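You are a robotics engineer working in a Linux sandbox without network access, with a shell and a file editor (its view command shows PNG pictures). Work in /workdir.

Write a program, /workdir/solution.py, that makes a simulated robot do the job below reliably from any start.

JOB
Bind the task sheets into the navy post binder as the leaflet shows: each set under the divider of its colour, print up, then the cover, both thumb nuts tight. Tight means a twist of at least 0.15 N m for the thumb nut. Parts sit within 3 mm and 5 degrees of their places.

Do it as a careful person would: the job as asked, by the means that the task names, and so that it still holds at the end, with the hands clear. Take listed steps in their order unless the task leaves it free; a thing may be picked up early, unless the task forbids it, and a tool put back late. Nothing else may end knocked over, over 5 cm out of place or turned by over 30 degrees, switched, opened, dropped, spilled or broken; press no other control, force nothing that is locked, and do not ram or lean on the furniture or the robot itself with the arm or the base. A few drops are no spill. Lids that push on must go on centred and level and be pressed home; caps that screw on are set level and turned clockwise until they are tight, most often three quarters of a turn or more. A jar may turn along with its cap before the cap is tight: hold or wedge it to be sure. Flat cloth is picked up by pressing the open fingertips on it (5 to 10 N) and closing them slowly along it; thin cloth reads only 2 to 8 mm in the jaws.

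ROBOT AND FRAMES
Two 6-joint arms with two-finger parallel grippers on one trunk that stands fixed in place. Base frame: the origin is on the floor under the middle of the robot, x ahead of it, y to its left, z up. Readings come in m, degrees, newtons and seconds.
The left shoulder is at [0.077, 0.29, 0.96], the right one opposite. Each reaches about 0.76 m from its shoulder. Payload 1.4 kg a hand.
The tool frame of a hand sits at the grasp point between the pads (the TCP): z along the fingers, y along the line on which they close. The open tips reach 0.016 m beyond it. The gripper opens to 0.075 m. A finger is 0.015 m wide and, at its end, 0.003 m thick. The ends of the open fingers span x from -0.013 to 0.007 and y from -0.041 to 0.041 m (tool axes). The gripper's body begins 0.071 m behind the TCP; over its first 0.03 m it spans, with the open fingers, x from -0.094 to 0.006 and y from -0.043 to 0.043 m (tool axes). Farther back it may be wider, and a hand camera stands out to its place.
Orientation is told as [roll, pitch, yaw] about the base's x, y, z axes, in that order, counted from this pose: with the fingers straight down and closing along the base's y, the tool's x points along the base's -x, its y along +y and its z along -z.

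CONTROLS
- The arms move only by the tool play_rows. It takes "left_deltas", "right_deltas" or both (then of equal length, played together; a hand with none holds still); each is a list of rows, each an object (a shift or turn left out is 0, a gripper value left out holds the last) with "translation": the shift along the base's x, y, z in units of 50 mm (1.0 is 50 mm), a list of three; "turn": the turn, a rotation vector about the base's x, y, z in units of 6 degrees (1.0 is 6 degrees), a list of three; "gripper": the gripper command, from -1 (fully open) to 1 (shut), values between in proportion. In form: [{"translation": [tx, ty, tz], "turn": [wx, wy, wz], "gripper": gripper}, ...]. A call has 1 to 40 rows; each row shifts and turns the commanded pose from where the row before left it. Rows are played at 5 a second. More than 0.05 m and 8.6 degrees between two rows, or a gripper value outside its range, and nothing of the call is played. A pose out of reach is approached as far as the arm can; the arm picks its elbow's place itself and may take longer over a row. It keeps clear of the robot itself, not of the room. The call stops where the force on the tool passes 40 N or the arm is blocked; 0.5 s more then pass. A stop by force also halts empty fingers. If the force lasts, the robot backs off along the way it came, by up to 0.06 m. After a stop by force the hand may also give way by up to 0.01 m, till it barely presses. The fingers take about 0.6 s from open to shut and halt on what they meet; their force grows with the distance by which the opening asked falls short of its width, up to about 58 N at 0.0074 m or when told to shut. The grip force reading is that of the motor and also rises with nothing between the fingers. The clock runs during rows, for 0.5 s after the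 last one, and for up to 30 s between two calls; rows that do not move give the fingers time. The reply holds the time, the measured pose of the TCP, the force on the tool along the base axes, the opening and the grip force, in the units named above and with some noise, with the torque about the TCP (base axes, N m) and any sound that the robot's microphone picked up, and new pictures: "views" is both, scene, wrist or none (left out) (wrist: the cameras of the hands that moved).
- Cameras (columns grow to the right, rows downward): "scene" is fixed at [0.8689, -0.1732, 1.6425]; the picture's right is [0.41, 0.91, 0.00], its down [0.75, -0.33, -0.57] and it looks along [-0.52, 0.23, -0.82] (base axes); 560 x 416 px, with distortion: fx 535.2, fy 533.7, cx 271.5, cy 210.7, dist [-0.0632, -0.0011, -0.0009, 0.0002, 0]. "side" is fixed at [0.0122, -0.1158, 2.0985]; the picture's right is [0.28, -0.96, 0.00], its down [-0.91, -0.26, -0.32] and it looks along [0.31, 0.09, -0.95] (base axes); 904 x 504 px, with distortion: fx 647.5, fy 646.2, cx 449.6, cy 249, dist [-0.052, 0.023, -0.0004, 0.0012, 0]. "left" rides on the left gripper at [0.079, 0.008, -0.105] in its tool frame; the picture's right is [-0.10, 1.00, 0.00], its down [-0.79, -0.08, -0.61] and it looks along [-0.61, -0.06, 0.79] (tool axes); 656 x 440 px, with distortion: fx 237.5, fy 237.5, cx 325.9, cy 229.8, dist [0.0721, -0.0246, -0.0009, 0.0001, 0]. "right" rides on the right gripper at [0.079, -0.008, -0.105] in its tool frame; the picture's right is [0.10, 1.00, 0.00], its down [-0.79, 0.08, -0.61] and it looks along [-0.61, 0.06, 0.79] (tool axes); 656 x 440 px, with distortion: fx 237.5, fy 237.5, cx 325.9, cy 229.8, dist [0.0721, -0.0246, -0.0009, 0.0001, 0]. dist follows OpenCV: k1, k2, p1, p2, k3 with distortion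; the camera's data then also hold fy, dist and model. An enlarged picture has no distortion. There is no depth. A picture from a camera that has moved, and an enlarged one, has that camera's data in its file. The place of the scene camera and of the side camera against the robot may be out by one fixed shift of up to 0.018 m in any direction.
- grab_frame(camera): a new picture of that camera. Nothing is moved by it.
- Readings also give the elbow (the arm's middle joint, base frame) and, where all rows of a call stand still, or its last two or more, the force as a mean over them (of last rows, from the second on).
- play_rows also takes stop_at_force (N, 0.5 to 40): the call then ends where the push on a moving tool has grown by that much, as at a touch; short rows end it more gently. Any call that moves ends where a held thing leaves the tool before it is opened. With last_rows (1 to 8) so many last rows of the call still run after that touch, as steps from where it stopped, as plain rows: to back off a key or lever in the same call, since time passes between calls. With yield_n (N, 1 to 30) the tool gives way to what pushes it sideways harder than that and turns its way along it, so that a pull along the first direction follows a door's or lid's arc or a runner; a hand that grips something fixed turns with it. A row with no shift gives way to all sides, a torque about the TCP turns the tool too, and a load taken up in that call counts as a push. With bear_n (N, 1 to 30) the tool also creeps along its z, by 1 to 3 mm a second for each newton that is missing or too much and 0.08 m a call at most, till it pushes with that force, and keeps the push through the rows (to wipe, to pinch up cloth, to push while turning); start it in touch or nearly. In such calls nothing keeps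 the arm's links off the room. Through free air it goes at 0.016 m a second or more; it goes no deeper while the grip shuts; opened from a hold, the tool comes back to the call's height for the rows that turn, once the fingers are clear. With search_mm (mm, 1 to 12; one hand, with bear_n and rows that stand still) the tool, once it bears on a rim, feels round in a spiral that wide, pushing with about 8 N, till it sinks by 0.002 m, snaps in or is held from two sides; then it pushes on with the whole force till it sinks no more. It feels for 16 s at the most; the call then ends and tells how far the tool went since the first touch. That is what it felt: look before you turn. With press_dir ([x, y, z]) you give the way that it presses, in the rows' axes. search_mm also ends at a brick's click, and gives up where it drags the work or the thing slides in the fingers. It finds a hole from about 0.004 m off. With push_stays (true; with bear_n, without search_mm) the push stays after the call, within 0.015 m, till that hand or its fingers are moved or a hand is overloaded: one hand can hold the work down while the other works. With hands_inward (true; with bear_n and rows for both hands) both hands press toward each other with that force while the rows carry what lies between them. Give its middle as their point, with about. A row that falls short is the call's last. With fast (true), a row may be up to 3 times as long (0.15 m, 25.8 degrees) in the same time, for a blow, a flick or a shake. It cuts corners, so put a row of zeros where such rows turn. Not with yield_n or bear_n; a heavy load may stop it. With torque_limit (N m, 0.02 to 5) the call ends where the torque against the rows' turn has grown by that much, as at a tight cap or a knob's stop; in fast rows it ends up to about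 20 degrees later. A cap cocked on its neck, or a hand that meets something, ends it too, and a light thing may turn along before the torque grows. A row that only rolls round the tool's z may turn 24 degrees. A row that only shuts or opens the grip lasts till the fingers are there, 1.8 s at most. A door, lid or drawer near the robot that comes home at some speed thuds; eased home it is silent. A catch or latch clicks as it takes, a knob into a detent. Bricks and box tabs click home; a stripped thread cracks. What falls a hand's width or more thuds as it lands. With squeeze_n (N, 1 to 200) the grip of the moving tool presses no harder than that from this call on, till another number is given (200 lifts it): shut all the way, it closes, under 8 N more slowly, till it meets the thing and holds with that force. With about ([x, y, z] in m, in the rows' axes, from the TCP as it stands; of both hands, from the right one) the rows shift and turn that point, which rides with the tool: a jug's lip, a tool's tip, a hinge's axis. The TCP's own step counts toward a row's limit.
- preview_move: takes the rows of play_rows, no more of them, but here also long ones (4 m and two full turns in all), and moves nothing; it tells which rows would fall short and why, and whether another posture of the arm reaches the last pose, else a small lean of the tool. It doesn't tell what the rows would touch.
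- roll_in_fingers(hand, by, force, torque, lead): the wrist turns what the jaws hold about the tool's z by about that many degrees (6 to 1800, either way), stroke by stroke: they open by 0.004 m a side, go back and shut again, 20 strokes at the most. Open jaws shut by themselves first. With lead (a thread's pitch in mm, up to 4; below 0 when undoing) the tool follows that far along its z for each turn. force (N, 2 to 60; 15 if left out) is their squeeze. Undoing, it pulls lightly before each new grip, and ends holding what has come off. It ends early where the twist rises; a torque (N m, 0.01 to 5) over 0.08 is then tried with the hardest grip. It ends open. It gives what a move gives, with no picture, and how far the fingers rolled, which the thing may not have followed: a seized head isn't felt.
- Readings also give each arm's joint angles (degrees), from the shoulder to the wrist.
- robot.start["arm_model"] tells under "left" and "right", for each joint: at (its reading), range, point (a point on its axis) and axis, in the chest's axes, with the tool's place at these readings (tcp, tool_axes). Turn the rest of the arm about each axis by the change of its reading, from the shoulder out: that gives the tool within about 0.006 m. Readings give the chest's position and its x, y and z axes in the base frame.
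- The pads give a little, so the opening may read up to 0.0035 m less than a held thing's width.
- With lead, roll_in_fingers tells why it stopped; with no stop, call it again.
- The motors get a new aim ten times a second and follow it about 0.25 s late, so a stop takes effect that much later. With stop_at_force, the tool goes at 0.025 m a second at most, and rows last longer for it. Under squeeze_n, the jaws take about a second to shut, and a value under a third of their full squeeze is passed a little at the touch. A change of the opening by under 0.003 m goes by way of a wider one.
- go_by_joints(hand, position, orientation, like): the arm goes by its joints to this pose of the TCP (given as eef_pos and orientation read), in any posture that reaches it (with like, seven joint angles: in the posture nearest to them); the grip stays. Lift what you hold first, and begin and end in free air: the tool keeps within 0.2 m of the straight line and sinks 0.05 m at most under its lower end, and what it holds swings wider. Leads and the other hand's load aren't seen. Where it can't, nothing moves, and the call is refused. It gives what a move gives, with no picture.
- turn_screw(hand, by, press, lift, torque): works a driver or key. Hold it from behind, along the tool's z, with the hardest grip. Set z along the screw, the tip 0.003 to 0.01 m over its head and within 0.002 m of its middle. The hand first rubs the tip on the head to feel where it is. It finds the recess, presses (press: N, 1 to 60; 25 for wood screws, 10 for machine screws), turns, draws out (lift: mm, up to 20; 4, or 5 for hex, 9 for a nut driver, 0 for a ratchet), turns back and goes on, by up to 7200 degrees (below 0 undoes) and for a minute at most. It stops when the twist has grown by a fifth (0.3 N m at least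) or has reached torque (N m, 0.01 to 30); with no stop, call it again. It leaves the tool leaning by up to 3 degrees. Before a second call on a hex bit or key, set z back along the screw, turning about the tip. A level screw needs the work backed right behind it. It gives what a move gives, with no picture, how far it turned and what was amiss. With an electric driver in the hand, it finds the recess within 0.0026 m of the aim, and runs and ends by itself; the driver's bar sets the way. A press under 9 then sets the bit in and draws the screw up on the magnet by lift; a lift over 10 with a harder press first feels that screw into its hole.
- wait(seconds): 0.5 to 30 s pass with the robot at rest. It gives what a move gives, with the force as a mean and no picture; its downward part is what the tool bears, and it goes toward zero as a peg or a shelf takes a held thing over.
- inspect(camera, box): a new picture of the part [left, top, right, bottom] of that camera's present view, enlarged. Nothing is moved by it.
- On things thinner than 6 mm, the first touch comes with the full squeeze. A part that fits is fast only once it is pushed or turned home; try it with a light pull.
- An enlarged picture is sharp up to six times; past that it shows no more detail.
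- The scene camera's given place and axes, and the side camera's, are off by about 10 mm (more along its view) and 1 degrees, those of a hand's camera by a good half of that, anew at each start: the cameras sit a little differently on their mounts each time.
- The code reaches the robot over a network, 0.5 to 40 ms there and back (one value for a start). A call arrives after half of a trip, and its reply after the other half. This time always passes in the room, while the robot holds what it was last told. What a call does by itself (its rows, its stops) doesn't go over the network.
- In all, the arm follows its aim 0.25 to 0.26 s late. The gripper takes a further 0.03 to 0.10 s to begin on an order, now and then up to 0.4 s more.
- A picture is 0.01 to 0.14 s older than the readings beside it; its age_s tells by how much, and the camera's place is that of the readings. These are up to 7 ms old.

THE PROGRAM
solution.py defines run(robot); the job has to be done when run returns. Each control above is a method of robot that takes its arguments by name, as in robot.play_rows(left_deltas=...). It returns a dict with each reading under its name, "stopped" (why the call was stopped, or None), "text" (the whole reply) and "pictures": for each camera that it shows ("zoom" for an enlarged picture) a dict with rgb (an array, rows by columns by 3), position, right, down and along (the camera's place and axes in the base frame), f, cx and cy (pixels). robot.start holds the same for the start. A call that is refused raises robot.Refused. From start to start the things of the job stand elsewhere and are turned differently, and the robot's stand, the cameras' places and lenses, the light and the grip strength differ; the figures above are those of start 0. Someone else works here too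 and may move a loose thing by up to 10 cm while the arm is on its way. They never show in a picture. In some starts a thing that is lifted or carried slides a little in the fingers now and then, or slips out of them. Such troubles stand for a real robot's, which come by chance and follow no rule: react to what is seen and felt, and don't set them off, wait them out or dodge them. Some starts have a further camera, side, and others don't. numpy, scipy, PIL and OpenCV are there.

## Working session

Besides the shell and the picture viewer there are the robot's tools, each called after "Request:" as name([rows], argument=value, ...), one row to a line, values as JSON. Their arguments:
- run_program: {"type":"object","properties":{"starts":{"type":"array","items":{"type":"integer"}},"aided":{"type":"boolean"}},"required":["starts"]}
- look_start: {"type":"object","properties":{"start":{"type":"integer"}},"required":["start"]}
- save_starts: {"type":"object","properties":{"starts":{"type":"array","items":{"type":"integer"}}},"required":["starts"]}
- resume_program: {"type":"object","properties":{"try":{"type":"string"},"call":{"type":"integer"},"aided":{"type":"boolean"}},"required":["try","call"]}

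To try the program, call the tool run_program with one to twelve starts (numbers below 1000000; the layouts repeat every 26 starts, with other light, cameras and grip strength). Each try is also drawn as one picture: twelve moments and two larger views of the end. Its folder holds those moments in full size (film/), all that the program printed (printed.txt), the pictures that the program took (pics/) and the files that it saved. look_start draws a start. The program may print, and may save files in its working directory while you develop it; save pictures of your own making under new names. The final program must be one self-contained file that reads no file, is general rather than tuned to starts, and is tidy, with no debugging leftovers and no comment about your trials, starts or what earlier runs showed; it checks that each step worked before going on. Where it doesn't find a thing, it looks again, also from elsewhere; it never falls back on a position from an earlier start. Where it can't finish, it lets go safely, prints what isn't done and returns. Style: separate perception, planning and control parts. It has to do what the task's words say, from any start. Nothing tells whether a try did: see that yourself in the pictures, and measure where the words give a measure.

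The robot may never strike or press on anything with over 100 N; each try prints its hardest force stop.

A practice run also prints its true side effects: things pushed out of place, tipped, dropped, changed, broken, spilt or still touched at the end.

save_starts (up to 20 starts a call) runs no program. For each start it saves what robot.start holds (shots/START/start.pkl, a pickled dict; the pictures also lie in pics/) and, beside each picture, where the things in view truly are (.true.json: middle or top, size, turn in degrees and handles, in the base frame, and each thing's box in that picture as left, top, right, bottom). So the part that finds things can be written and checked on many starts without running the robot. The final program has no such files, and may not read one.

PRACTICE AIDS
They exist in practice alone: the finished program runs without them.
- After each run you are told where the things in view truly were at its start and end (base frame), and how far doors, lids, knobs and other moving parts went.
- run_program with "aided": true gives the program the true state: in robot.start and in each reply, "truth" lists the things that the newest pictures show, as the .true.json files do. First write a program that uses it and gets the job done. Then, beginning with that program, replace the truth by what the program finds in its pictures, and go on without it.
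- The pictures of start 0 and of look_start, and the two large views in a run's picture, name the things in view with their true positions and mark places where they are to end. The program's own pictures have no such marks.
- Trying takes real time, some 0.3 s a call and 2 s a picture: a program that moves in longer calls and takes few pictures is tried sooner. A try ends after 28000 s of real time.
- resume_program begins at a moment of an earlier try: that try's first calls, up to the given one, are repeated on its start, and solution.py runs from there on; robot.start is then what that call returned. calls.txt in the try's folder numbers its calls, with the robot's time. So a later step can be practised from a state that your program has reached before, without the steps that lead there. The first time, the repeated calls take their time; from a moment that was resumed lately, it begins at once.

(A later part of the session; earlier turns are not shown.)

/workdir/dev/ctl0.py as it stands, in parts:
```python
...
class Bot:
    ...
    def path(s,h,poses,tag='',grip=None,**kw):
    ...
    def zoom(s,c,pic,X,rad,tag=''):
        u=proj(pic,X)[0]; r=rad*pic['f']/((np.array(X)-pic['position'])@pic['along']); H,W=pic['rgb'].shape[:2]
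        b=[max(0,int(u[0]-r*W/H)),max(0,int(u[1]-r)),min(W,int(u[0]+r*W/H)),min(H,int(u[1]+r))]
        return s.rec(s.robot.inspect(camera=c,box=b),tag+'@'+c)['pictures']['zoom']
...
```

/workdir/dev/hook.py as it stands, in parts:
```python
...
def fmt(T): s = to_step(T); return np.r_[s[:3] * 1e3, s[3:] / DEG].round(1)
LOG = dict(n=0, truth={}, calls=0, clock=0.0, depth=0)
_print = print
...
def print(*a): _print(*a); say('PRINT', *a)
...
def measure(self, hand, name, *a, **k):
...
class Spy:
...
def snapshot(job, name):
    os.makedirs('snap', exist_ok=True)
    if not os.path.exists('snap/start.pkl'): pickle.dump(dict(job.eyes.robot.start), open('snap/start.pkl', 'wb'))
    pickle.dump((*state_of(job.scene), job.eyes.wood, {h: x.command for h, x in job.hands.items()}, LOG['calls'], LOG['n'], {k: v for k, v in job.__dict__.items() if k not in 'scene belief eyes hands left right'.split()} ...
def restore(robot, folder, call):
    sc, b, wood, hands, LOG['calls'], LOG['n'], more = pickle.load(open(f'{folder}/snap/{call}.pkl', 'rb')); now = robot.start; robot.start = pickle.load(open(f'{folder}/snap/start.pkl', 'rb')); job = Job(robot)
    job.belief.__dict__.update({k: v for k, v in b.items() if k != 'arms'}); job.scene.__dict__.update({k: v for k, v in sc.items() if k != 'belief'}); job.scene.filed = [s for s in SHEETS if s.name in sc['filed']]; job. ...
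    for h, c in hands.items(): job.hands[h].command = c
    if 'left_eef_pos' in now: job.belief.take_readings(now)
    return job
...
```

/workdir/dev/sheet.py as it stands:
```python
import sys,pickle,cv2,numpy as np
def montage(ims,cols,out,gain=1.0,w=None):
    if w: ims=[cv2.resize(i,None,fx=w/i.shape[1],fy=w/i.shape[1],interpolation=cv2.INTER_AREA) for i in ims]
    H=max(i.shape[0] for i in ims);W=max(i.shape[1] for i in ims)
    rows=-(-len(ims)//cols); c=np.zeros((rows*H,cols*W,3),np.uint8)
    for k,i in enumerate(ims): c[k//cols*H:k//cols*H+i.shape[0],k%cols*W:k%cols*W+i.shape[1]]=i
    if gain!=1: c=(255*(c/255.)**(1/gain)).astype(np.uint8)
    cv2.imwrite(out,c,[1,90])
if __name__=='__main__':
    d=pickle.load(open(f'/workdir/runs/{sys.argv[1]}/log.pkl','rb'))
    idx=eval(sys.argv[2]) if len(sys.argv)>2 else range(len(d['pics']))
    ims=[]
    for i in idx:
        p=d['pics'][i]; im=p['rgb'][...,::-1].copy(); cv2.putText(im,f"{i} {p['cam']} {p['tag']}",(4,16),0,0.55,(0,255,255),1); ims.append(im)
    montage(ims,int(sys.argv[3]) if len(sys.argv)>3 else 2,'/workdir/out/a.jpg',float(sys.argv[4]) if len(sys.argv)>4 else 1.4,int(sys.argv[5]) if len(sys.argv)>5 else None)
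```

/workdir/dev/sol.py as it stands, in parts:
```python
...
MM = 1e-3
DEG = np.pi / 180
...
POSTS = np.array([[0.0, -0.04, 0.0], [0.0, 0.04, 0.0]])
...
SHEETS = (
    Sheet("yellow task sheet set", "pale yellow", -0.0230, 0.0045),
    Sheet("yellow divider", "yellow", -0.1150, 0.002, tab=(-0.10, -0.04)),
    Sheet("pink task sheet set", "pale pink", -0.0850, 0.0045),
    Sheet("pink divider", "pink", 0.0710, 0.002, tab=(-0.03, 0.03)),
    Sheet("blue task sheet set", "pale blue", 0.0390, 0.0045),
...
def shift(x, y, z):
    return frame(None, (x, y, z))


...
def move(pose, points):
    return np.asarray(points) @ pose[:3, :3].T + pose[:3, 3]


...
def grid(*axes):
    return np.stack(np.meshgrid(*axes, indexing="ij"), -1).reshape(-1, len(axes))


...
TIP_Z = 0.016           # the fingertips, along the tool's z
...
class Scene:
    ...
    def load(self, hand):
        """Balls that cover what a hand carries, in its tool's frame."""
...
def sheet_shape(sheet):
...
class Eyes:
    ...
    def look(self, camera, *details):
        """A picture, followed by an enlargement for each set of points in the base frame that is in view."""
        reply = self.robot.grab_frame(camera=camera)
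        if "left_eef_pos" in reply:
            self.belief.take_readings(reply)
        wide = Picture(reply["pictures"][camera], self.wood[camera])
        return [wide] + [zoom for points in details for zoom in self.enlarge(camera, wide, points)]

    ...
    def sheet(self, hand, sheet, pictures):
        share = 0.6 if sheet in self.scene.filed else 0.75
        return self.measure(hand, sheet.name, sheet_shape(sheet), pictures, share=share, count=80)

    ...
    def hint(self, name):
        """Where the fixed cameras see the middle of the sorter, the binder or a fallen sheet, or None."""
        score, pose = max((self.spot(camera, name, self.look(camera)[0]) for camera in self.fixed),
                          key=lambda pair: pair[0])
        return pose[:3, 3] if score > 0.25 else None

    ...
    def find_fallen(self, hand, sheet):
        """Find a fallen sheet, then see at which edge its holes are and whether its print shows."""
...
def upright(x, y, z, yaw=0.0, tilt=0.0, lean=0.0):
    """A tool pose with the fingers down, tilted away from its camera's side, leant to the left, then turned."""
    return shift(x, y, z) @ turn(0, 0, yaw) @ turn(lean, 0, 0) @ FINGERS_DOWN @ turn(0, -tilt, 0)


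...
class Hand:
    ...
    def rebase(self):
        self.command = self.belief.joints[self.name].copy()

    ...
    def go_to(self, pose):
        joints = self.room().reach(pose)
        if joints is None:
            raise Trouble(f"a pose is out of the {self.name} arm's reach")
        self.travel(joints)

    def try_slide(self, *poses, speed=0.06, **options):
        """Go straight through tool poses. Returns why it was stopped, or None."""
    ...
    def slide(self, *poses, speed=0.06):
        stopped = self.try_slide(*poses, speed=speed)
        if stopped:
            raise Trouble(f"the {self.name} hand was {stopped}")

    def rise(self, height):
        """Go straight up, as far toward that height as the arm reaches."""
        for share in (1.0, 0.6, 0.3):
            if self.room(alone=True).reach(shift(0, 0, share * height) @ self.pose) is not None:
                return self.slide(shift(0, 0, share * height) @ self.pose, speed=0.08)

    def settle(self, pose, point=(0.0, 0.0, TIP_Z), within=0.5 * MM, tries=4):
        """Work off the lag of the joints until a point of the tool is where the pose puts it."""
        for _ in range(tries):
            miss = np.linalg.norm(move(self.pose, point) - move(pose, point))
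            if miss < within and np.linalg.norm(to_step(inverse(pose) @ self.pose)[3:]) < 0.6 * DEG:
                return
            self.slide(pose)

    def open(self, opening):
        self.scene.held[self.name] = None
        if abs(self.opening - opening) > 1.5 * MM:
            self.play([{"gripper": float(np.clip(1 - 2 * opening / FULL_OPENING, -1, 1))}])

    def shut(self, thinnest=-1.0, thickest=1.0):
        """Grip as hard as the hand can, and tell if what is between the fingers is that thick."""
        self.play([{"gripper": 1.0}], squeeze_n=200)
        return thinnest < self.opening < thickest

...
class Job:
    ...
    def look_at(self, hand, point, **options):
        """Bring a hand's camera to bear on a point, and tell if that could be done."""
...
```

```bash
cd /workdir && cat dev/src/30_vision.py
```

```text
# =============================================================================================
# Perception
# =============================================================================================

# Tints as (log red/green, log blue/green) against the desk's wood, with their tolerance.
TINTS = {
    "wood": (0.0, 0.0, 0.11),
    "grey": (-0.08, 0.29, 0.13),
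    "steel": (-0.06, 0.25, 0.13),
    "navy": (-0.31, 0.73, 0.22),
    "blue": (-0.58, 0.53, 0.22),
    "pale blue": (-0.20, 0.42, 0.17),
    "pink": (0.58, 0.43, 0.22),
    "pale pink": (0.14, 0.36, 0.16),
    "yellow": (0.22, -0.85, 0.35),
    "pale yellow": (-0.04, -0.13, 0.15),
}


class Picture:
    """A hand camera's picture. Points are given in the camera's frame."""

    def __init__(self, data, wood=(0.0, 0.0)):
        self.focal = np.array([data["f"], data.get("fy", data["f"])])
        self.centre = np.array([data["cx"], data["cy"]])
        self.distortion = np.array(data.get("dist", np.zeros(5)), float)
        self.size = np.array(data["rgb"].shape[1::-1])
        self.rgb = data["rgb"].astype(np.float32)
        self.wood = np.array(wood, np.float32)

    def project(self, points):
        flat = points[..., :2] / np.maximum(points[..., 2:], 1e-3)
        if self.distortion.any():
            k1, k2, p1, p2, _ = self.distortion
            x, y = flat[..., 0], flat[..., 1]
            r2 = np.minimum(x * x + y * y, 3.2)
            scale = 1 + k1 * r2 + k2 * r2 * r2
            flat = np.stack([x * scale + 2 * p1 * x * y + p2 * (r2 + 2 * x * x),
                             y * scale + p1 * (r2 + 2 * y * y) + 2 * p2 * x * y], -1)
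        return flat * self.focal + self.centre

    def contains(self, pixels, border=3):
        return ((pixels >= border) & (pixels <= self.size - 1 - border)).all(-1)

    def colours(self, pixels):
        flat = pixels.reshape(-1, 2).astype(np.float32)
        padded = np.pad(flat, ((0, -len(flat) % 1024), (0, 0))).reshape(-1, 1024, 2)
        values = cv2.remap(self.rgb, padded, None, cv2.INTER_LINEAR, borderMode=cv2.BORDER_REPLICATE)
        return values.reshape(-1, 3)[:len(flat)].reshape(pixels.shape[:-1] + (3,))

    def tint(self, colours):
        logs = np.log(colours + 6)
        return logs[..., ::2] - logs[..., 1:2] - self.wood

    def likeness(self, colours, tint):
        """From 0 to 1: how well colours match a tint (two numbers and a tolerance)."""
        tint = np.asarray(tint, np.float32)
        return np.exp(-0.5 * np.square(self.tint(colours) - tint[..., :2]).sum(-1) / tint[..., 2] ** 2)


class Edges:
    """Points on a thing's visible edges, with what is needed to find them in a picture."""

    def __init__(self):
        self.runs = []

    def add(self, points, tangents, outward, colour=None, weight=1.0):
        """One edge. With a colour, that colour is expected inside of it and not outside."""
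        count = len(points)
        tint = TINTS[colour] if colour else (0, 0, 1e3)
        self.runs.append([points] + [np.broadcast_to(v, (count, 3)) for v in (tangents, outward, tint)]
                         + [np.full(count, weight), np.full(count, len(self.runs))])
        return self

    def add_line(self, start, end, outward, colour=None, weight=1.0, spacing=2.5 * MM):
        count = int(np.linalg.norm(end - start) / spacing)
        if count >= 2:
            self.add(start + np.outer((np.arange(count) + 0.5) / count, end - start), unit(end - start),
                     outward, colour, weight)

    def add_box(self, box, eye, colour, pose=np.eye(4), creases=0.5):
        low, high = box
        local_eye = move(inverse(pose), eye)
        for axis in range(3):
            a, b = (axis + 1) % 3, (axis + 2) % 3
            for side_a, side_b in itertools.product((0, 1), repeat=2):
                start = low.copy()
                start[a], start[b] = box[side_a][a], box[side_b][b]
                end = start.copy()
                end[axis] = high[axis]
                normals = np.eye(3)[[a, b]] * np.array([[2 * side_a - 1], [2 * side_b - 1]])
                facing = normals @ (local_eye - start) > 0
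                outward = pose[:3, :3] @ normals.sum(0)
                if facing.sum() == 1:
                    self.add_line(move(pose, start), move(pose, end), outward, colour)
                elif facing.all() and creases:
                    self.add_line(move(pose, start), move(pose, end), outward, None, creases)
        return self

    def add_circle(self, centre, radius, colour=None, hole=False, weight=1.0, count=32, keep=None):
        angles = np.arange(count) * 2 * np.pi / count
        radial = np.c_[np.cos(angles), np.sin(angles), np.zeros(count)]
        radial = radial if keep is None else radial[keep(radial)]
        return self.add(centre + radius * radial, np.cross([0, 0, 1], radial), -radial if hole else radial,
                        colour, weight)

    def add_cylinder(self, axis, radius, foot, top, eye, weight=1.0, count=8):
        """The two flanks of an upright cylinder and the near half of its foot."""
        near = unit((eye - axis) * [1, 1, 0])
        angle = np.arccos(min(1.0, radius / np.linalg.norm((eye - axis)[:2])))
        for side in (-angle, angle):
            outward = move(turn(0, 0, side), near)
            heights = np.outer(foot + (top - foot) * (np.arange(count) + 0.5) / count, [0, 0, 1])
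            self.add(axis + radius * outward + heights, np.array([0.0, 0.0, 1.0]), outward, None, weight)
        return self.add_circle(axis + [0, 0, foot], radius, weight=weight, count=3 * count,
                               keep=lambda radial: radial @ near > np.cos(angle) + 0.2)

    def arrays(self):
        return [np.concatenate(column) for column in zip(*self.runs)]


@dataclass
class Screen:
    """What may hide things from a camera, in the camera's frame."""
    boxes: list      # (pose, (low, high))
    centres: np.ndarray = ()
    radii: np.ndarray = ()

    def hides(self, points, own_boxes=()):
        hidden = np.zeros(len(points), bool)
        for pose, (low, high) in list(self.boxes) + list(own_boxes):
            back = inverse(pose)
            eye = back[:3, 3]
            way = move(back, points) - eye
            way = np.where(np.abs(way) < 1e-9, 1e-9, way)
            first, last = (low - eye) / way, (high - eye) / way
            enter, leave = np.minimum(first, last).max(1), np.maximum(first, last).min(1)
            hidden |= (enter < leave) & (enter < 1) & (leave > 0)
        if len(self.radii):
            ranges = np.linalg.norm(points, axis=1)
            along = np.clip((points / ranges[:, None]) @ self.centres.T, 0, ranges[:, None])
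            hidden |= (np.square(self.centres).sum(1) - along ** 2 < self.radii ** 2).any(1)
        return hidden


class Probe:
    """The colours across each visible edge point of a thing at a guessed pose, in one picture."""

    def __init__(self, picture, shape, pose, screen, reach):
        edges, boxes = shape(inverse(pose)[:3, 3])
        points, tangents, outward, tints, weights, runs = edges.arrays()
        seen = move(pose, points)
        across = unit(np.cross(seen, tangents @ pose[:3, :3].T))
        across *= np.sign((across * (outward @ pose[:3, :3].T)).sum(1))[:, None]
        pixels = picture.project(seen)
        keep = (seen[:, 2] > 0.02) & picture.contains(pixels, 5)
        beside = seen + 0.4 * MM * across - 0.6 * MM * unit(seen)
        keep[keep] = ~screen.hides(beside[keep], [(pose @ at, box) for at, box in boxes])
        points, pixels, self.runs = points[keep], pixels[keep], runs[keep]
        self.points, self.pixels, self.weights = points, pixels, weights[keep]
        self.count = len(points)
        if not self.count:
            return
        along = unit(picture.project(move(pose, points + 1e-4 * tangents[keep])) - pixels)
        normals = along[:, ::-1] * [1, -1]
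        normals *= np.sign((normals * (picture.project((seen + 1e-4 * across)[keep]) - pixels)).sum(1))[:, None]
        self.normals = normals
        self.jacobian = np.stack([((picture.project(move(pose @ to_pose(step), points)) - pixels) * normals).sum(1)
                                  for step in 1e-5 * np.eye(6)], 1) / 1e-5
        self.reach = reach
        offsets = np.arange(-reach - 3, reach + 4)
        line = pixels[:, None] + offsets[:, None] * normals[:, None]
        colours = np.mean([picture.colours(line + s * along[:, None]) for s in (-1.2, 0, 1.2)], 0)
        slope = gaussian_filter1d(colours, 0.9, axis=1, order=1)
        self.slope = np.linalg.norm(slope, axis=2)[:, 3:-3]
        contrast = np.linalg.norm(slope / (gaussian_filter1d(colours, 2.0, axis=1) + 25), axis=2)[:, 3:-3]
        like = picture.likeness(gaussian_filter1d(colours, 0.7, axis=1), tints[keep][:, None])
        fitting = np.where(tints[keep][:, 2:] > 1, 0.6,
                           0.2 + 0.4 * like[:, 1:-5] + 0.4 * np.clip(2 * (like[:, 1:-5] - like[:, 5:-1]), -0.4, 1))
        peak = self.slope >= np.maximum(np.roll(self.slope, 1, 1), np.roll(self.slope, -1, 1))
        peak &= picture.contains(line[:, 3:-3], 1)
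        peak[:, [0, -1]] = False
        self.peaks = peak * fitting * contrast ** 2 / (contrast ** 2 + 0.06 ** 2)

    def nearest(self, expected, window):
        """For each point the best edge near the expected offset: its offset and its strength."""
        offsets = np.arange(-self.reach, self.reach + 1)
        best = (self.peaks * np.exp(-0.5 * ((offsets - expected[:, None]) / window) ** 2)).argmax(1)
        best, rows = np.clip(best, 1, 2 * self.reach - 1), np.arange(self.count)
        before, at, after = (self.slope[rows, best + i] for i in (-1, 0, 1))
        fraction = np.clip(0.5 * (after - before) / np.maximum(2 * at - before - after, 1e-6), -0.5, 0.5)
        return offsets[best] + fraction, self.peaks[rows, best]


@dataclass
class Fit:
    pose: np.ndarray
    information: np.ndarray
    share: float = 0.0      # of the edge points in view that lie on an edge in the picture
    count: int = 0
    strength: float = 0.0   # the same share, with faint edges counting less


def search_edges(probes, covariance, rng):
    """The pose step that puts the most edge points on edges: an annealed random search."""
    root = np.linalg.cholesky(covariance + 1e-14 * np.eye(6))
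    chosen = [rng.permutation(probe.count)[:500 // len(probes)] for probe in probes]
    slopes = np.vstack([probe.jacobian[rows] for probe, rows in zip(probes, chosen)]) @ root
    peaks = np.vstack([probe.peaks[rows] * probe.weights[rows, None] for probe, rows in zip(probes, chosen)])
    reach, rows = probes[0].reach, np.arange(len(peaks))
    typical = np.sqrt(np.square(slopes).sum(1).mean())
    swarm, blur = rng.normal(size=(2500, 6)), max(1.0, typical / 2.5)
    for _ in range(9):
        offsets = np.arange(-reach, reach + 1)
        bell = np.exp(-0.5 * ((offsets[:, None] - offsets) / blur) ** 2)
        field = np.pad((peaks[:, :, None] * bell).max(1), ((0, 0), (1, 1)))
        at = np.clip(np.rint(swarm @ slopes.T).astype(int) + reach + 1, 0, 2 * reach + 2)
        score = field[rows, at].mean(1) - 0.0015 * np.square(swarm).sum(1)
        elite = swarm[np.argsort(-score)[:60]]
        pairs = rng.integers(0, len(elite), (3, 900))
        swarm = np.vstack([elite, elite[pairs[0] // 2] + 0.55 * (elite[pairs[1]] - elite[pairs[2]])])
        blur = max(0.9, blur * 0.75)
    return root @ elite[0]


def fit_shape(pictures, shape, guess, covariance, screen):
    """The pose of a shape in a camera's frame, from pictures taken at one place."""
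    rng = np.random.default_rng(0)
    pose, prior = guess, np.linalg.inv(covariance + 1e-14 * np.eye(6))

    def probe_all(reach):
        return [p for p in (Probe(picture, shape, pose, screen, reach) for picture in pictures) if p.count >= 6]

    for scale in (1.0, 0.15):
        probes = probe_all(4)
        if not probes:
            return Fit(guess, np.zeros((6, 6)))
        widest = max(np.sqrt(np.percentile(((p.jacobian @ covariance) * p.jacobian).sum(1), 85)) for p in probes)
        if scale * widest > 0.7:
            probes = probe_all(int(np.clip(2.5 * scale * widest + 3, 5, 60)))
            pose = pose @ to_pose(search_edges(probes, covariance * scale ** 2, rng))
    for window in (2.0, 1.2):
        probes = probe_all(6)
        if not probes:
            return Fit(guess, np.zeros((6, 6)))
        jacobian, step = np.vstack([p.jacobian for p in probes]), np.zeros(6)
        weights = np.concatenate([p.weights * np.minimum(1, 14 / np.bincount(p.runs)[p.runs]) for p in probes])
        for _ in range(5):
            found, strength = map(np.concatenate, zip(*(p.nearest(p.jacobian @ step, window) for p in probes)))
            miss = found - jacobian @ step
            trust = weights * np.minimum(1, strength / 0.3) / (1 + (miss / (0.5 * window)) ** 2) ** 2 / 0.45 ** 2
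            information = jacobian.T @ (jacobian * trust[:, None])
            step = np.linalg.solve(information + prior,
                                   jacobian.T @ (trust * found) - prior @ to_step(inverse(guess) @ pose))
        pose = pose @ to_pose(step)
    hit = (np.abs(found - jacobian @ step) < 1.2) & (strength > 0.06)
    weights = np.concatenate([p.weights for p in probes])
    return Fit(pose, information, np.average(hit, weights=weights), len(hit),
               np.average(hit * np.minimum(1, strength / 0.35), weights=weights))


# Corners of a finger's outline, in the tool's frame with the gripper shut.
FINGER = np.array([[4.6, 0, 16], [-8.5, 0, 16], [6.2, 1.9, 14.5], [6.9, 6.3, -13.3], [7.4, 23.7, -56.2],
                   [-45.1, 1.1, -31]]) * MM


def finger_shape(opening):
    def shape(_):
        edges = Edges()
        for side in (-1, 1):
            points = (FINGER + [0, opening / 2, 0]) * [1, side, 1]
            for a, b, outward, spacing in ((2, 3, (0, side, 0), 2), (3, 4, (0, side, 0), 2), (0, 2, (1, 0, 1), 0.8),
                                           (0, 1, (0, 0, 1), 1.5), (1, 5, (-1, 0, 0), 3)):
                edges.add_line(points[a], points[b], np.array(outward, float), spacing=spacing * MM)
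        return edges, []
    return shape


def binder_shape(count, plate=True, posts=True):
    """The binder with so many sheets in it: the plate's outline and the tips of the posts."""
    def shape(eye):
        edges = Edges().add_box(PLATE, eye, "navy", creases=0) if plate else Edges()
        for post in POSTS if posts else ():
            edges.add_cylinder(post, POST_RADIUS, THREAD_FOOT, POST_TOP - 2 * MM, eye, weight=2)
            edges.add_circle(post + [0, 0, POST_TOP], TIP_RADIUS, count=12)
        boxes = [(bound_pose(i), box) for i in range(count) for box in SHEETS[i].boxes]
        return edges, boxes
    return shape


def sheet_shape(sheet):
    def shape(eye):
        edges = Edges()
        for box in sheet.boxes:
            edges.add_box(box, eye, sheet.colour)
        for post in POSTS:
            edges.add_circle(post + [0, 0, np.sign(eye[2]) * sheet.thickness / 2], HOLE_RADIUS, hole=True)
        return edges, [(np.eye(4), box) for box in sheet.boxes]
    return shape


def bound_shape(index):
    """The top sheet in the binder. Its near edges are left out, as they merge with those of the sheets below."""
    sheet, binder = SHEETS[index], inverse(bound_pose(index))
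    top = sheet.thickness / 2

    def shape(eye):
        edges = Edges()
        for box in sheet.boxes:
            rim = corners(box)[[1, 5, 7, 3]]
            for start, end in zip(rim, np.roll(rim, -1, 0)):
                outward = np.cross(unit(end - start), [0, 0, 1])
                if (eye - start) @ outward < 0:
                    edges.add_line(start, end, outward + [0, 0, 1], sheet.colour)
        for post in POSTS:
            edges.add_circle(post + [0, 0, top], HOLE_RADIUS, sheet.colour, hole=True, weight=2)
        if sheet is SHEETS[-1]:
            edges.add_box(PLATE, eye, "navy", binder, creases=0)
        return edges, [(np.eye(4), box) for box in sheet.boxes] + [(binder, POST_BOX + post) for post in POSTS]
    return shape


def nut_shape(eye):
    top, waist = NUT_HEIGHT / 2, NUT_HEIGHT / 2 - NUT_WHEEL
    near, far = (top, waist) if eye[2] > 0 else (waist, top)
    edges = Edges().add_circle(np.array([0, 0, near]), NUT_FACE, "steel", weight=2, count=48)
    edges.add_circle(np.array([0, 0, np.sign(eye[2]) * top]), NUT_BORE, hole=True, weight=2, count=24)
    if eye[2] <= 0:
        edges.add_circle(np.array([0, 0, -top]), NUT_HUB, count=24)
    return edges.add_cylinder(np.zeros(3), NUT_FACE, far, near, eye, weight=0.6), []


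def sorter_shape(sheets):
    def shape(eye):
        edges = Edges().add_box(SORTER_BASE, eye, "grey", creases=0)
        boxes = [(sheet.in_sorter, box) for sheet in sheets for box in sheet.boxes]
        for sheet in sheets:
            for box in sheet.boxes:
                edges.add_box(box, eye, sheet.colour, sheet.in_sorter)
        return edges, boxes + [(np.eye(4), SORTER_WALLS), (np.eye(4), SORTER_BASE)]
    return shape
```

```bash
cd /workdir && cat dev/src/40_search.py; ls runs/020_start112/pics | head -8; python3 -c "
import pickle,numpy as np
s=pickle.load(open('shots/0/start.pkl','rb')); print(s['arm_model']['left']['range'],s['arm_model']['right']['range'])"
```

```text
WOOD_TINT = np.array([0.03, -0.23])


def desk_tint(picture, camera):
    """The tint of the desk's wood as this camera shows it: the commonest one near the usual."""
    seen = move(inverse(camera), grid(np.arange(0.25, 0.6, 0.006), np.arange(-0.4, 0.6, 0.006), [DESK_Z]))
    pixels = picture.project(seen)
    tints = picture.tint(picture.colours(pixels[picture.contains(pixels) & (seen[:, 2] > 0.05)])) + picture.wood
    tint = WOOD_TINT
    for width in np.geomspace(0.14, 0.04, 12):
        weights = np.exp(-0.5 * np.square(tints - tint).sum(1) / width ** 2)
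        tint = (weights @ tints + 1e-3 * tint) / (weights.sum() + 1e-3)
    return tint


class Paint:
    """Coloured points on the faces of a thing, and in rings round its outline.

    Parts are (pose, box, colour). Rings are (box, margin, colour, weight); a weight below zero
    says that the colour is not to be there.
    """

    def __init__(self, parts, rings, hollow=(), spacing=0.03):
        self.boxes = [(pose, box) for pose, box, _ in parts] + [(np.eye(4), box) for box in hollow]
        rows = []
        for (pose, (low, high), colour), axis, side in itertools.product(parts, range(3), (0, 1)):
            counts = np.where(np.arange(3) == axis, 1, np.rint((high - low) / spacing + 0.2)).astype(int)
            points = low + (high - low) * grid(*[(np.arange(count) + 0.5) / max(count, 1) for count in counts])
            points[:, axis] = (low, high)[side][axis]
            normal = pose[:3, axis] * (2 * side - 1)
            rows += [(point + 0.5 * MM * normal, normal, colour, 1.0) for point in move(pose, points)]
        for (box, margin, colour, weight), side in itertools.product(rings, (0, 1)):
            normal = np.array([0.0, 0.0, 2 * side - 1])
            rows += [(np.r_[point, box[side][2]] + 0.5 * MM * normal, normal, colour, weight)
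                     for point in outline(box, margin)]
        self.points, self.normals, colours, self.weights = map(np.array, zip(*rows))
        self.colours, self.kinds = np.unique(colours, return_inverse=True)

    def exposure(self, eye):
        """How much of each point shows to an eye in the thing's frame."""
        facing = (unit(eye - self.points) * self.normals).sum(1)
        shown = facing > 0
        to_eye = shift(*-eye)
        shown[shown] = ~Screen([(to_eye @ pose, box) for pose, box in self.boxes]).hides(self.points[shown] - eye)
        return self.weights * facing * shown


def search_paint(picture, camera, screen, paint, poses, sigmas, rounds=5):
    """The pose, from among and around the given ones, at which a thing's colours fit a picture best: (score, pose)."""
    blurred = cv2.GaussianBlur(picture.rgb, (0, 0), 1.2)
    maps = np.array([2 * np.sqrt(picture.likeness(blurred, TINTS[colour])) - 1 for colour in paint.colours])
    back, exposures, rng = inverse(camera), {}, np.random.default_rng(0)

    def score(pose, screened):
        eye = move(inverse(pose), camera[:3, 3])
        cell = tuple(np.rint(12 * unit(eye)))
        if cell not in exposures:
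            exposures[cell] = paint.exposure(eye)
        shown = np.flatnonzero(exposures[cell])
        seen, weights = move(back @ pose, paint.points[shown]), exposures[cell][shown]
        pixels = picture.project(seen)
        inside = picture.contains(pixels, 1) & (seen[:, 2] > 0.05)
        if screened:
            inside &= ~screen.hides(seen)
        columns, rows = np.rint(pixels[inside]).astype(int).T
        return weights[inside] @ maps[paint.kinds[shown][inside], rows, columns] / (np.abs(weights).sum() + 5)

    best = sorted(poses, key=lambda pose: -score(pose, False))[:40]
    best = sorted(((score(pose, True), pose) for pose in best), key=lambda pair: -pair[0])[:12]
    for scale in 0.7 ** np.linspace(0, 2 + 0.4 * rounds, rounds):
        tries = [pose @ to_pose(scale * sigmas * rng.normal(size=6)) for _, pose in best for _ in range(6)]
        best = sorted(best + [(score(pose, True), pose) for pose in tries], key=lambda pair: -pair[0])[:12]
    return best[0]


def sorter_paint(sheets):
    parts = [(sheet.in_sorter, sheet.body, sheet.colour) for sheet in sheets] + [(np.eye(4), SORTER_BASE, "grey")]
    return Paint(parts, [(SORTER_BASE, 0.012, "wood", 0.6)], [SORTER_WALLS])


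def binder_paint(count):
    """The binder with so many sheets in it, about the middle of its plate."""
    back = inverse(PLATE_MIDDLE)
    parts = [(back, PLATE, "navy")] + [(back @ bound_pose(i), SHEETS[i].body, SHEETS[i].colour) for i in range(count)][-1:]
    return Paint(parts, [(move(back, PLATE), 0.012, "wood", 0.6)], spacing=0.025)


def sheet_paint(sheet):
    """A sheet about its middle."""
    box = move(inverse(sheet.middle), sheet.body)
    rings = [(box, side * margin, sheet.colour, -side) for side in (-1, 1) for margin in (0.003, 0.01)]
    return Paint([(np.eye(4), box, sheet.colour)], rings, spacing=0.05)


def print_share(picture, sheet, pose, screen):
    """The part of a sheet's face that shows sharp marks. The pose is in the camera's frame."""
    xs, ys = np.arange(0.012, sheet.fore - 0.006, MM), np.arange(-0.098, 0.098, MM)
    seen = move(pose, grid(xs, ys, [0.0]))
    pixels = picture.project(seen)
    shown = (picture.contains(pixels) & ~screen.hides(seen)).reshape(len(xs), len(ys))
    shown = cv2.erode(shown.astype(np.uint8), np.ones((15, 15), np.uint8)) > 0
    light = np.log(picture.colours(pixels).mean(1) + 12).reshape(shown.shape)
    marks = np.abs(cv2.GaussianBlur(light, (0, 0), 1) - cv2.GaussianBlur(light, (0, 0), 3)) > 0.1
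    return (marks & shown).sum() / (shown.sum() + 1)


def from_above(picture, camera, xs, ys, height):
    """A picture laid flat on a level plane: its colours, and the plane's points in the camera's frame."""
    seen = move(inverse(camera), grid(xs, ys, [height])).reshape(len(xs), len(ys), 3)
    pixels = picture.project(seen)
    return picture.colours(pixels), seen, picture.contains(pixels) & (seen[..., 2] > 0.05)


def spot_nuts(picture, camera, screen, reach):
    """Places, the likeliest first, where a picture shows a steel disc with a hole: (score, point)."""
    cell, height = 1.25 * MM, DESK_Z + NUT_HEIGHT + 0.002
    xs, ys = (np.arange(low, high, cell) for low, high in zip(*reach))
    colours, seen, inside = from_above(picture, camera, xs, ys, height)
    colours = cv2.GaussianBlur(colours, (0, 0), 0.7)
    look = np.dstack([2.5 * picture.tint(colours), np.log(colours.mean(2) + 12)]).astype(np.float32)

    def ring(radius):
        angles = np.arange(12) * np.pi / 6
        return [np.roll(look, tuple(np.rint(radius / cell * np.array([np.cos(a), np.sin(a)])).astype(int)), (0, 1))
                for a in angles]

    def differ(a, b):
        return np.linalg.norm(a - b, axis=-1)

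    face = ring(0.0068)
    mean = np.mean(face, 0)
    uneven = np.mean([differ(sample, mean) for sample in face], 0)
    hole = differ(look, mean)
    rim = np.mean([np.tanh(differ(outer, inner) / 0.35) for outer, inner in zip(ring(0.016), face)], 0)
    steel = np.exp(-0.5 * np.square(mean[..., :2] / 2.5 - TINTS["steel"][:2]).sum(-1) / 0.15 ** 2)
    score = (inside * steel * rim * hole ** 2 / (hole ** 2 + (1.5 * uneven + 0.1) ** 2)).astype(np.float32)
    peaks = np.argwhere((score > 0.2) & (score == cv2.dilate(score, np.ones((25, 25)))))
    if len(peaks):
        peaks = peaks[~screen.hides(seen[tuple(peaks.T)])]
    spots = [(score[i, j], np.array([xs[i], ys[j], height - NUT_HEIGHT / 2])) for i, j in peaks]
    return sorted(spots, key=lambda spot: -spot[0])


def nut_postures():
    """The ways in which a nut may lie, each with the height of its middle and a handicap."""
    postures = [(np.eye(4), NUT_HEIGHT / 2, 0.0), (turn(np.pi, 0, 0), NUT_HEIGHT / 2, 0.04)]
    for tilt, count, height in ((17, 4, 0.009), (39, 8, 0.010)):
        postures += [(turn(0, 0, 2 * np.pi * i / count) @ turn(0, tilt * DEG, 0), height, 0.04) for i in range(count)]
    return postures


def desk_span(picture, camera, screen, middle):
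    """x of the near and of the far end of the bare desk on either side of a given x; None where it is not seen."""
    xs, ys = np.arange(0.1, 0.8, 0.005), np.arange(-0.04, 0.54, 0.005)
    colours, seen, known = from_above(picture, camera, xs, ys, DESK_Z)
    known &= ~screen.hides(seen.reshape(-1, 3)).reshape(known.shape)
    other = (known & (picture.likeness(colours, TINTS["wood"]) < 0.3)).astype(np.float32)
    near = xs[(xs < middle - 0.04) & (other.sum(1) > 0.5 * known.sum(1) + 5)]
    far = xs[(xs > middle + 0.04) & (cv2.blur(other, (17, 9)) > 0.55).any(1)]
    return near.max() if len(near) else None, far.min() if len(far) else None


000_left.json
000_left.png
000_right.json
000_right.png
000_scene.json
000_scene.png
000_side.json
000_side.png
[[-148.0, 173.0], [-88.0, 118.0], [0.0, 0.0], [2.0, 175.0], [-88.0, 88.0], [2.0, 178.0], [-118.0, 118.0]] [[-148.0, 173.0], [-88.0, 118.0], [0.0, 0.0], [2.0, 175.0], [-88.0, 88.0], [2.0, 178.0], [-118.0, 118.0]]
```

```bash
cd /workdir && cat runs/023_start100/log.txt; cat dev/m.py; python3 dev/m.py 023_start100 $(ls runs/023_start100/m | grep jpg | sed 's/.jpg//' | sort -n); tail -3 runs/023_start100/calls.txt
```

```text
 110  170.8  > hint pink task sheet set
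 112  170.8   = [0.458, 0.265, 0.742] 
 112  170.8  > look_at left [0.458, 0.265, 0.742]
 113  174.3   = True 
 118  179.2  m37 left pink task sheet set: False 0.59 0.55 187 d [ 3.2  1.7 -0.3  0.2 -0.7 -0.2]
 126  190.1  STOP play_rows stopped in row 1 (left hand): the held thing left the tool; the commanded pose is now the measured one
 136  201.3  > look_at left [0.446, 0.254, 0.758]
 137  204.0   = True 
import sys,glob; from dbg import *
run=glob.glob(f'/workdir/runs/{sys.argv[1]}*')[0]
ims=[cv2.imread(f'{run}/m/{n}.jpg') for n in sys.argv[2:]]
tiles=[]
for n,im in zip(sys.argv[2:],ims):
    cv2.putText(im,n,(4,18),0,0.6,(0,255,255),2)
    k=max(1,round(im.shape[1]/656)); w=im.shape[1]//k; tiles+=[im[:,i*w:(i+1)*w] for i in range(k)]
montage(tiles,2 if len(tiles)<5 else 3,'/workdir/out/a.jpg',1,656 if len(tiles)<5 else 520)
148 218.9 s play_rows
149 218.9 s grab_frame
150 220.5 s play_rows
```

View /workdir/out/a.jpg

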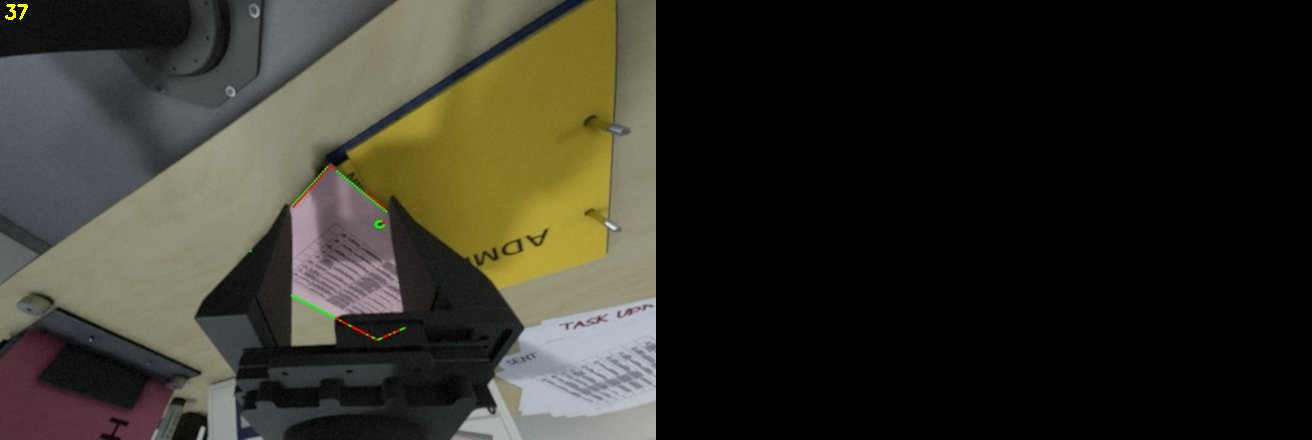

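```bash
cd /workdir && export OMP_NUM_THREADS=1 OPENBLAS_NUM_THREADS=1 && cat dev/build.py && cat > dev/t_lib.py <<'E'

def truth(job,name,tag,hand='left'):
    LOG['truth'].pop(name,None); job.eyes.robot.grab_frame(camera='scene'); t=LOG['truth'].get(name,[{}])[-1]
    r=LOG['reply']; _print(tag,[t.get(k) for k in ('centre','yaw','tilt')],'open',r[hand+'_opening'],'F',r[hand+'_ft_force'],'grip',r[hand+'_grip_force'],'tip',(move(job.hands[hand].pose,[0.005,0,TIP_Z])*1e3).round(1))
def resume(robot,folder,call):
    job=restore(Spy(robot),'/workdir/runs/'+folder,call); job.left.rebase(); job.right.rebase(); return job
def see(job,sheet,point=None):
    eyes=job.eyes; job.look_at(job.left,eyes.hint(sheet.name) if point is None else point,distance=0.3); _print('found',eyes.find_fallen('left',sheet),fmt(job.scene.pose(sheet.name))); truth(job,sheet.name,'seen')
E
cat > dev/t_exp.py <<'E'
def pinch(job,sheet,hole,tilt):
    sc,eyes,L=job.scene,job.eyes,job.left; opening=0.016
    def pose(h,bias=0.0005): return sc.pose(sheet.name)@upright(*POSTS[hole]+[bias,0,sheet.thickness/2+h],np.pi/2,tilt*DEG)@shift(-0.005,opening/2+0.0015,-TIP_Z)
    L.open(opening); L.go_to(pose(0.04))
    for h in (0.012,0.004):
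        pics=eyes.look('left',move(sc.pose(sheet.name),POSTS[hole]+grid([-0.02,0.02],[-0.02,0.02],[0,0.02])))
        _print(eyes.measure('left',sheet.name,sheet_shape(sheet),pics,share=0.5,count=60),fmt(sc.pose(sheet.name))); L.slide(pose(h))
    L.settle(pose(0.002),within=0.4*MM,tries=6); truth(job,sheet.name,'over'); zoom=lambda:eyes.look('left',move(L.pose,grid([-0.015,0.015],[-0.02,0.02],[0.016])))
    L.slide(pose(-0.006),speed=0.02); truth(job,sheet.name,'down'); _print('in sheet',move(sc.pose('left',sheet.name),[0.005,-opening/2-0.0015,TIP_Z])*1e3); zoom()
    L.shut(); truth(job,sheet.name,'pinched'); zoom(); p=L.pose
    for h in (0.02,0.05,0.1):
        _print(L.try_slide(shift(0,0,h)@p,speed=0.03)); truth(job,sheet.name,'lifted')
    zoom()
    L.try_slide(shift(0,0,0.003)@p); L.open(opening); L.rise(0.05)
def run(robot):
    job=resume(robot,'019_start100',108); sc=job.scene; eyes=job.eyes; L=job.left; sheet=SHEETS[2]
    L.rise(0.05); see(job,sheet)
    pose=upright(*move(sc.pose(sheet.name)@sheet.middle,[0,0,sheet.thickness/2]),0)@shift(0,0,-TIP_Z)
    L.open(0.06); L.go_to(shift(0,0,0.04)@pose); L.slide(shift(0,0,0.004)@pose); L.settle(shift(0,0,0.004)@pose); L.slide(shift(0,0,-0.003)@pose,speed=0.02); truth(job,sheet.name,'pressed')
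    L.slide(shift(-0.04,-0.1,-0.004)@L.pose,speed=0.05); truth(job,sheet.name,'dragged')
    L.rise(0.05); see(job,sheet,L.pose[:3,3]*[1,1,0]+[0,0,0.75]); snapshot(job,'flat')
    pinch(job,sheet,0,35)
    see(job,sheet,(sc.pose(sheet.name)@sheet.middle)[:3,3])
E
python3 dev/build.py hook.py t_lib.py t_exp.py
```

```text
import glob,sys
src=''.join(open(f).read() for f in sorted(glob.glob('/workdir/dev/src/[0-9]*.py')))
open('/workdir/dev/sol.py','w').write(src.rstrip()+'\n')
tail=''.join(open(f'/workdir/dev/{a}').read() for a in sys.argv[1:] if a!='final')
if len(sys.argv)>1: open('/workdir/solution.py','w').write(src.rstrip()+'\n'+('\n\n'+tail if tail else ''))
```

Request:
resume_program(try="023_start100", call=150, aided=true)

```text
start 100: the program ran to its end; ended at 284 s after 51 calls; force stops 0; side effects: none; picture: runs/024_start100/film.png
truly, at the start (base frame, m): navy post binder middle [0.407, 0.129, 0.767], turned -96.0 degrees; yellow task sheet set middle [0.441, -0.149, 0.83], turned -76.0 degrees; yellow divider middle [0.438, -0.241, 0.837], turned 89.0 degrees; pink task sheet set middle [0.439, -0.211, 0.83], turned -76.0 degrees; pink divider middle [0.443, -0.055, 0.837], turned 89.0 degrees; blue task sheet set middle [0.442, -0.087, 0.83], turned -76.0 degrees; blue divider middle [0.44, -0.179, 0.837], turned 89.0 degrees; navy binder cover middle [0.442, -0.118, 0.841], turned -77.0 degrees; thumb nut middle [0.305, -0.078, 0.757], turned -54.0 degrees; thumb nut middle [0.531, -0.022, 0.763], turned -85.0 degrees; desk sorter middle [0.441, -0.126, 0.776], turned -91.0 degrees; binder leaflet middle [0.667, 0.119, 0.883], turned -91.0 degrees; highlighter cap middle [0.559, -0.411, 0.759], turned 178.0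 degrees; highlighter middle [0.562, -0.363, 0.759], turned 177.0 degrees; glue stick cap middle [0.59, -0.19, 0.831], turned -90.0 degrees; marker pen cap middle [0.604, -0.401, 0.759], turned 2.0 degrees
truly, at the end (base frame, m): navy post binder middle [0.426, 0.38, 0.767], turned -87.0 degrees; yellow task sheet set middle [0.425, 0.385, 0.756], turned -87.0 degrees; yellow divider middle [0.426, 0.378, 0.759], turned -87.0 degrees; pink task sheet set middle [0.427, 0.176, 0.752], turned -72.0 degrees; pink divider middle [0.432, -0.137, 0.837], turned -88.0 degrees; blue task sheet set middle [0.43, -0.167, 0.83], turned -6.0 degrees; blue divider middle [0.433, -0.259, 0.837], turned 90.0 degrees; navy binder cover middle [0.431, -0.197, 0.841], turned 82.0 degrees; thumb nut middle [0.305, -0.078, 0.757], turned -54.0 degrees; thumb nut middle [0.514, -0.098, 0.763], turned -81.0 degrees; binder leaflet middle [0.674, 0.116, 0.883], turned -92.0 degrees; desk sorter middle [0.431, -0.205, 0.776], turned -88.0 degrees; highlighter cap middle [0.559, -0.411, 0.759], turned 178.0 degrees; highlighter middle [0.562, -0.363, 0.759], turned 177.0 degrees; marker pen cap middle [0.604, -0.401, 0.759], turned 2.0 degrees; marker pen middle [0.602, -0.353, 0.759], turned 3.0 degrees
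found True [441.8 316.6 763.6   3.4   3.8 -73.9]
seen [[0.46, 0.256, 0.759], -73.0, 4] open 0.0618 F [8.9, -1.0, 0.8] grip 0.1 tip [449.6 282.6 912. ]
pressed [[0.46, 0.257, 0.759], -73.0, 4] open 0.0602 F [1.7, -1.7, 10.3] grip 0.0 tip [454.  258.2 761.8]
dragged [[0.423, 0.184, 0.752], -74.0, 0] open 0.0602 F [5.6, 1.8, 8.2] grip 0.1 tip [413.7 165.  754.9]
found True [404.9 240.8 752.   -0.4  -0.1 -74.4]
seen [[0.423, 0.183, 0.752], -74.0, 0] open 0.0605 F [0.5, 0.0, -2.2] grip 0.0 tip [392.1 170.4 905.2]
True [404.1 242.  752.6  -0.2   0.2 -74.1]
True [403.8 241.1 752.5  -0.3   0.  -74.1]
over [[0.423, 0.183, 0.752], -74.0, 0] open 0.0154 F [0.3, 0.4, 2.1] grip 0.1 tip [362.8 238.7 756.6]
down [[0.429, 0.183, 0.752], -74.0, 0] open 0.0154 F [-9.5, 1.1, 19.2] grip 0.0 tip [368.7 238.3 753.4]
in sheet [  2.58 -34.55   0.88]
pinched [[0.433, 0.183, 0.752], -73.0, 0] open 0.0077 F [-2.8, -0.3, 10.7] grip 56.6 tip [371.8 237.2 753.7]
None
lifted [[0.423, 0.186, 0.758], -73.0, 4] open 0.0077 F [0.4, 0.2, -4.7] grip 56.6 tip [362.7 239.8 766.7]
stopped in row 6 (left hand): the held thing left the tool; the commanded pose is now the measured one
lifted [[0.427, 0.176, 0.752], -72.0, 0] open 0.0 F [-0.2, 0.4, 1.8] grip 42.0 tip [365.4 239.1 780.8]
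None
lifted [[0.427, 0.176, 0.752], -72.0, 0] open 0.0 F [0.1, -0.7, -4.1] grip 41.5 tip [372.7 236.8 852.1]
found True [405.1 233.5 750.4  -0.5  -0.4 -72.3]
seen [[0.427, 0.176, 0.752], -72.0, 0] open 0.016 F [-6.4, 0.4, -2.0] grip 0.2 tip [393.9 194.6 908.7]
```

```bash
cd /workdir && ls runs/024_start100/pics | grep zoom.png; python3 - <<'E'
import sys,glob,cv2; sys.path.insert(0,'dev')
from sheet import montage
f=sorted(glob.glob('runs/024_start100/pics/*zoom.png'))
montage([cv2.imread(x) for x in f[:4]],2,'out/a.jpg',1.6,600)
E
```

```text
201_zoom.png
204_zoom.png
212_zoom.png
216_zoom.png
224_zoom.png
```

View /workdir/out/a.jpg

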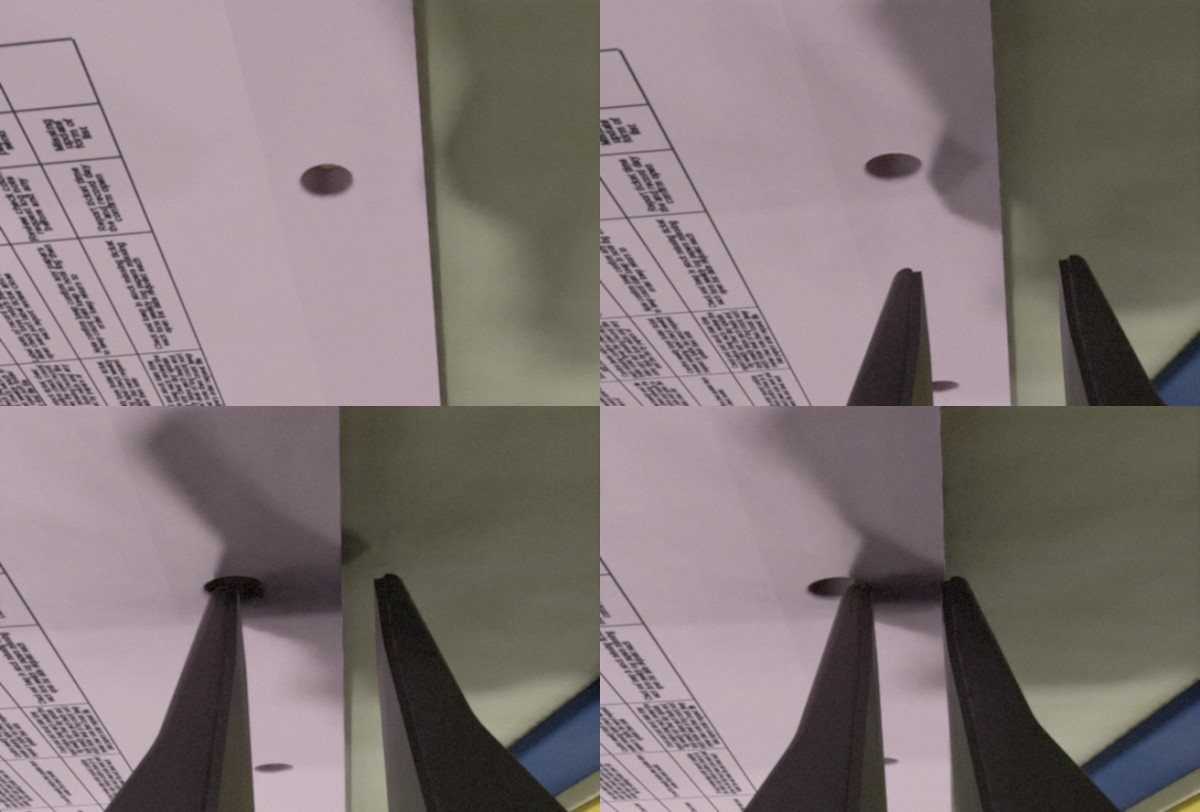

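```bash
cd /workdir && for r in runs/019* runs/020*; do awk -v r=$r '/shut|= True (right|left)/{if($0~/= True/)t=$2} /take_sheet|pick_nut/{n=$0} /left the tool/{print r, $1, "dt", $2-t, substr(n,13,50), "| prev:", substr(p,13,60)} {if($0~/>/)p=$0}' $r/log.txt; done; for r in runs/020*; do echo -n "$r: "; awk '/> present_sheet/{f=1} f&&/ m[0-9]+ left/{f=0; s=$0; sub(/.*d \[/,"",s); gsub(/\]/,"",s); split(s,a," "); if (a[1]^2+a[2]^2>36 || $0~/False/) printf "[%s %s %s %s%s] ", $1, a[1],a[2],a[6], ($0~/False/?" F":"")}' $r/log.txt; echo; done
```

```text
runs/019_start100 108 dt 10.6   > take_sheet pink task sheet set | prev:   > present_sheet pink task sheet set
runs/020_start113 278 dt 62.2   > take_sheet blue divider | prev:   > thread blue divider
runs/020_start122 279 dt 2.2   > take_sheet navy binder cover | prev:    > shut 0.001 0.005
runs/020_start123 147 dt 5.1   > take_sheet pink divider | prev:   > present_sheet pink divider
runs/020_start112: [52 -3.7 4.9 2.2] [82 -4. 6.6 1.1] [110 -2.6 10.3 -0.8] [144 0.1 8.5 -0.8] [173 -0. 7.9 -0.5] [203 -10.3 -16.3 10.2] [266 -0.1 6. -0.2] 
runs/020_start113: [65 -17.9 -2.9 0.5] [93 -2.6 -6.3 3.8] [218 -32.2 -33.5 17.9 F] [221 -26.4 -48.3 18.1 F] [234 -1. 11.1 1.4] 
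runs/020_start114: 
runs/020_start115: [176 -5.8 -3.6 1.7] 
runs/020_start116: [81 -3. -7.6 3.6] [110 -3.4 -8.1 4.1] [195 -15.5 -15.9 6.9] [224 -2. -9.3 4.6] 
runs/020_start117: [83 -7.3 -1.3 3.3] [113 -4. 4.9 -0.1] [147 -3.6 5. -0.] [207 -20.4 -15.3 8.8] 
runs/020_start118: [51 2.9 7. -0.1] [78 1.5 6.7 -0.5] [140 -1.7 8.5 -0.5] [173 -1. 7.2 -0.3] [204 1. 6.8 -0.3] [239 -1.2 7. -0.2] 
runs/020_start119: [56 -18. 6.5 11.5 F] [59 -14.3 0.2 13.1 F] [62 -14. 5.5 11.6 F] [65 -14.5 0. 13.3 F] [68 -14.2 0.1 12.9 F] [71 -14. -0.7 13.2 F] 
runs/020_start120: [53 7.6 -0.3 0.6] [146 6.9 1.4 0.1] [210 6.4 1. 0.6] 
runs/020_start121: [88 0. -6.2 0.5] 
runs/020_start122: [54 1.5 -6.1 3.2] [180 4.9 6.2 -0.] 
runs/020_start123: 
```

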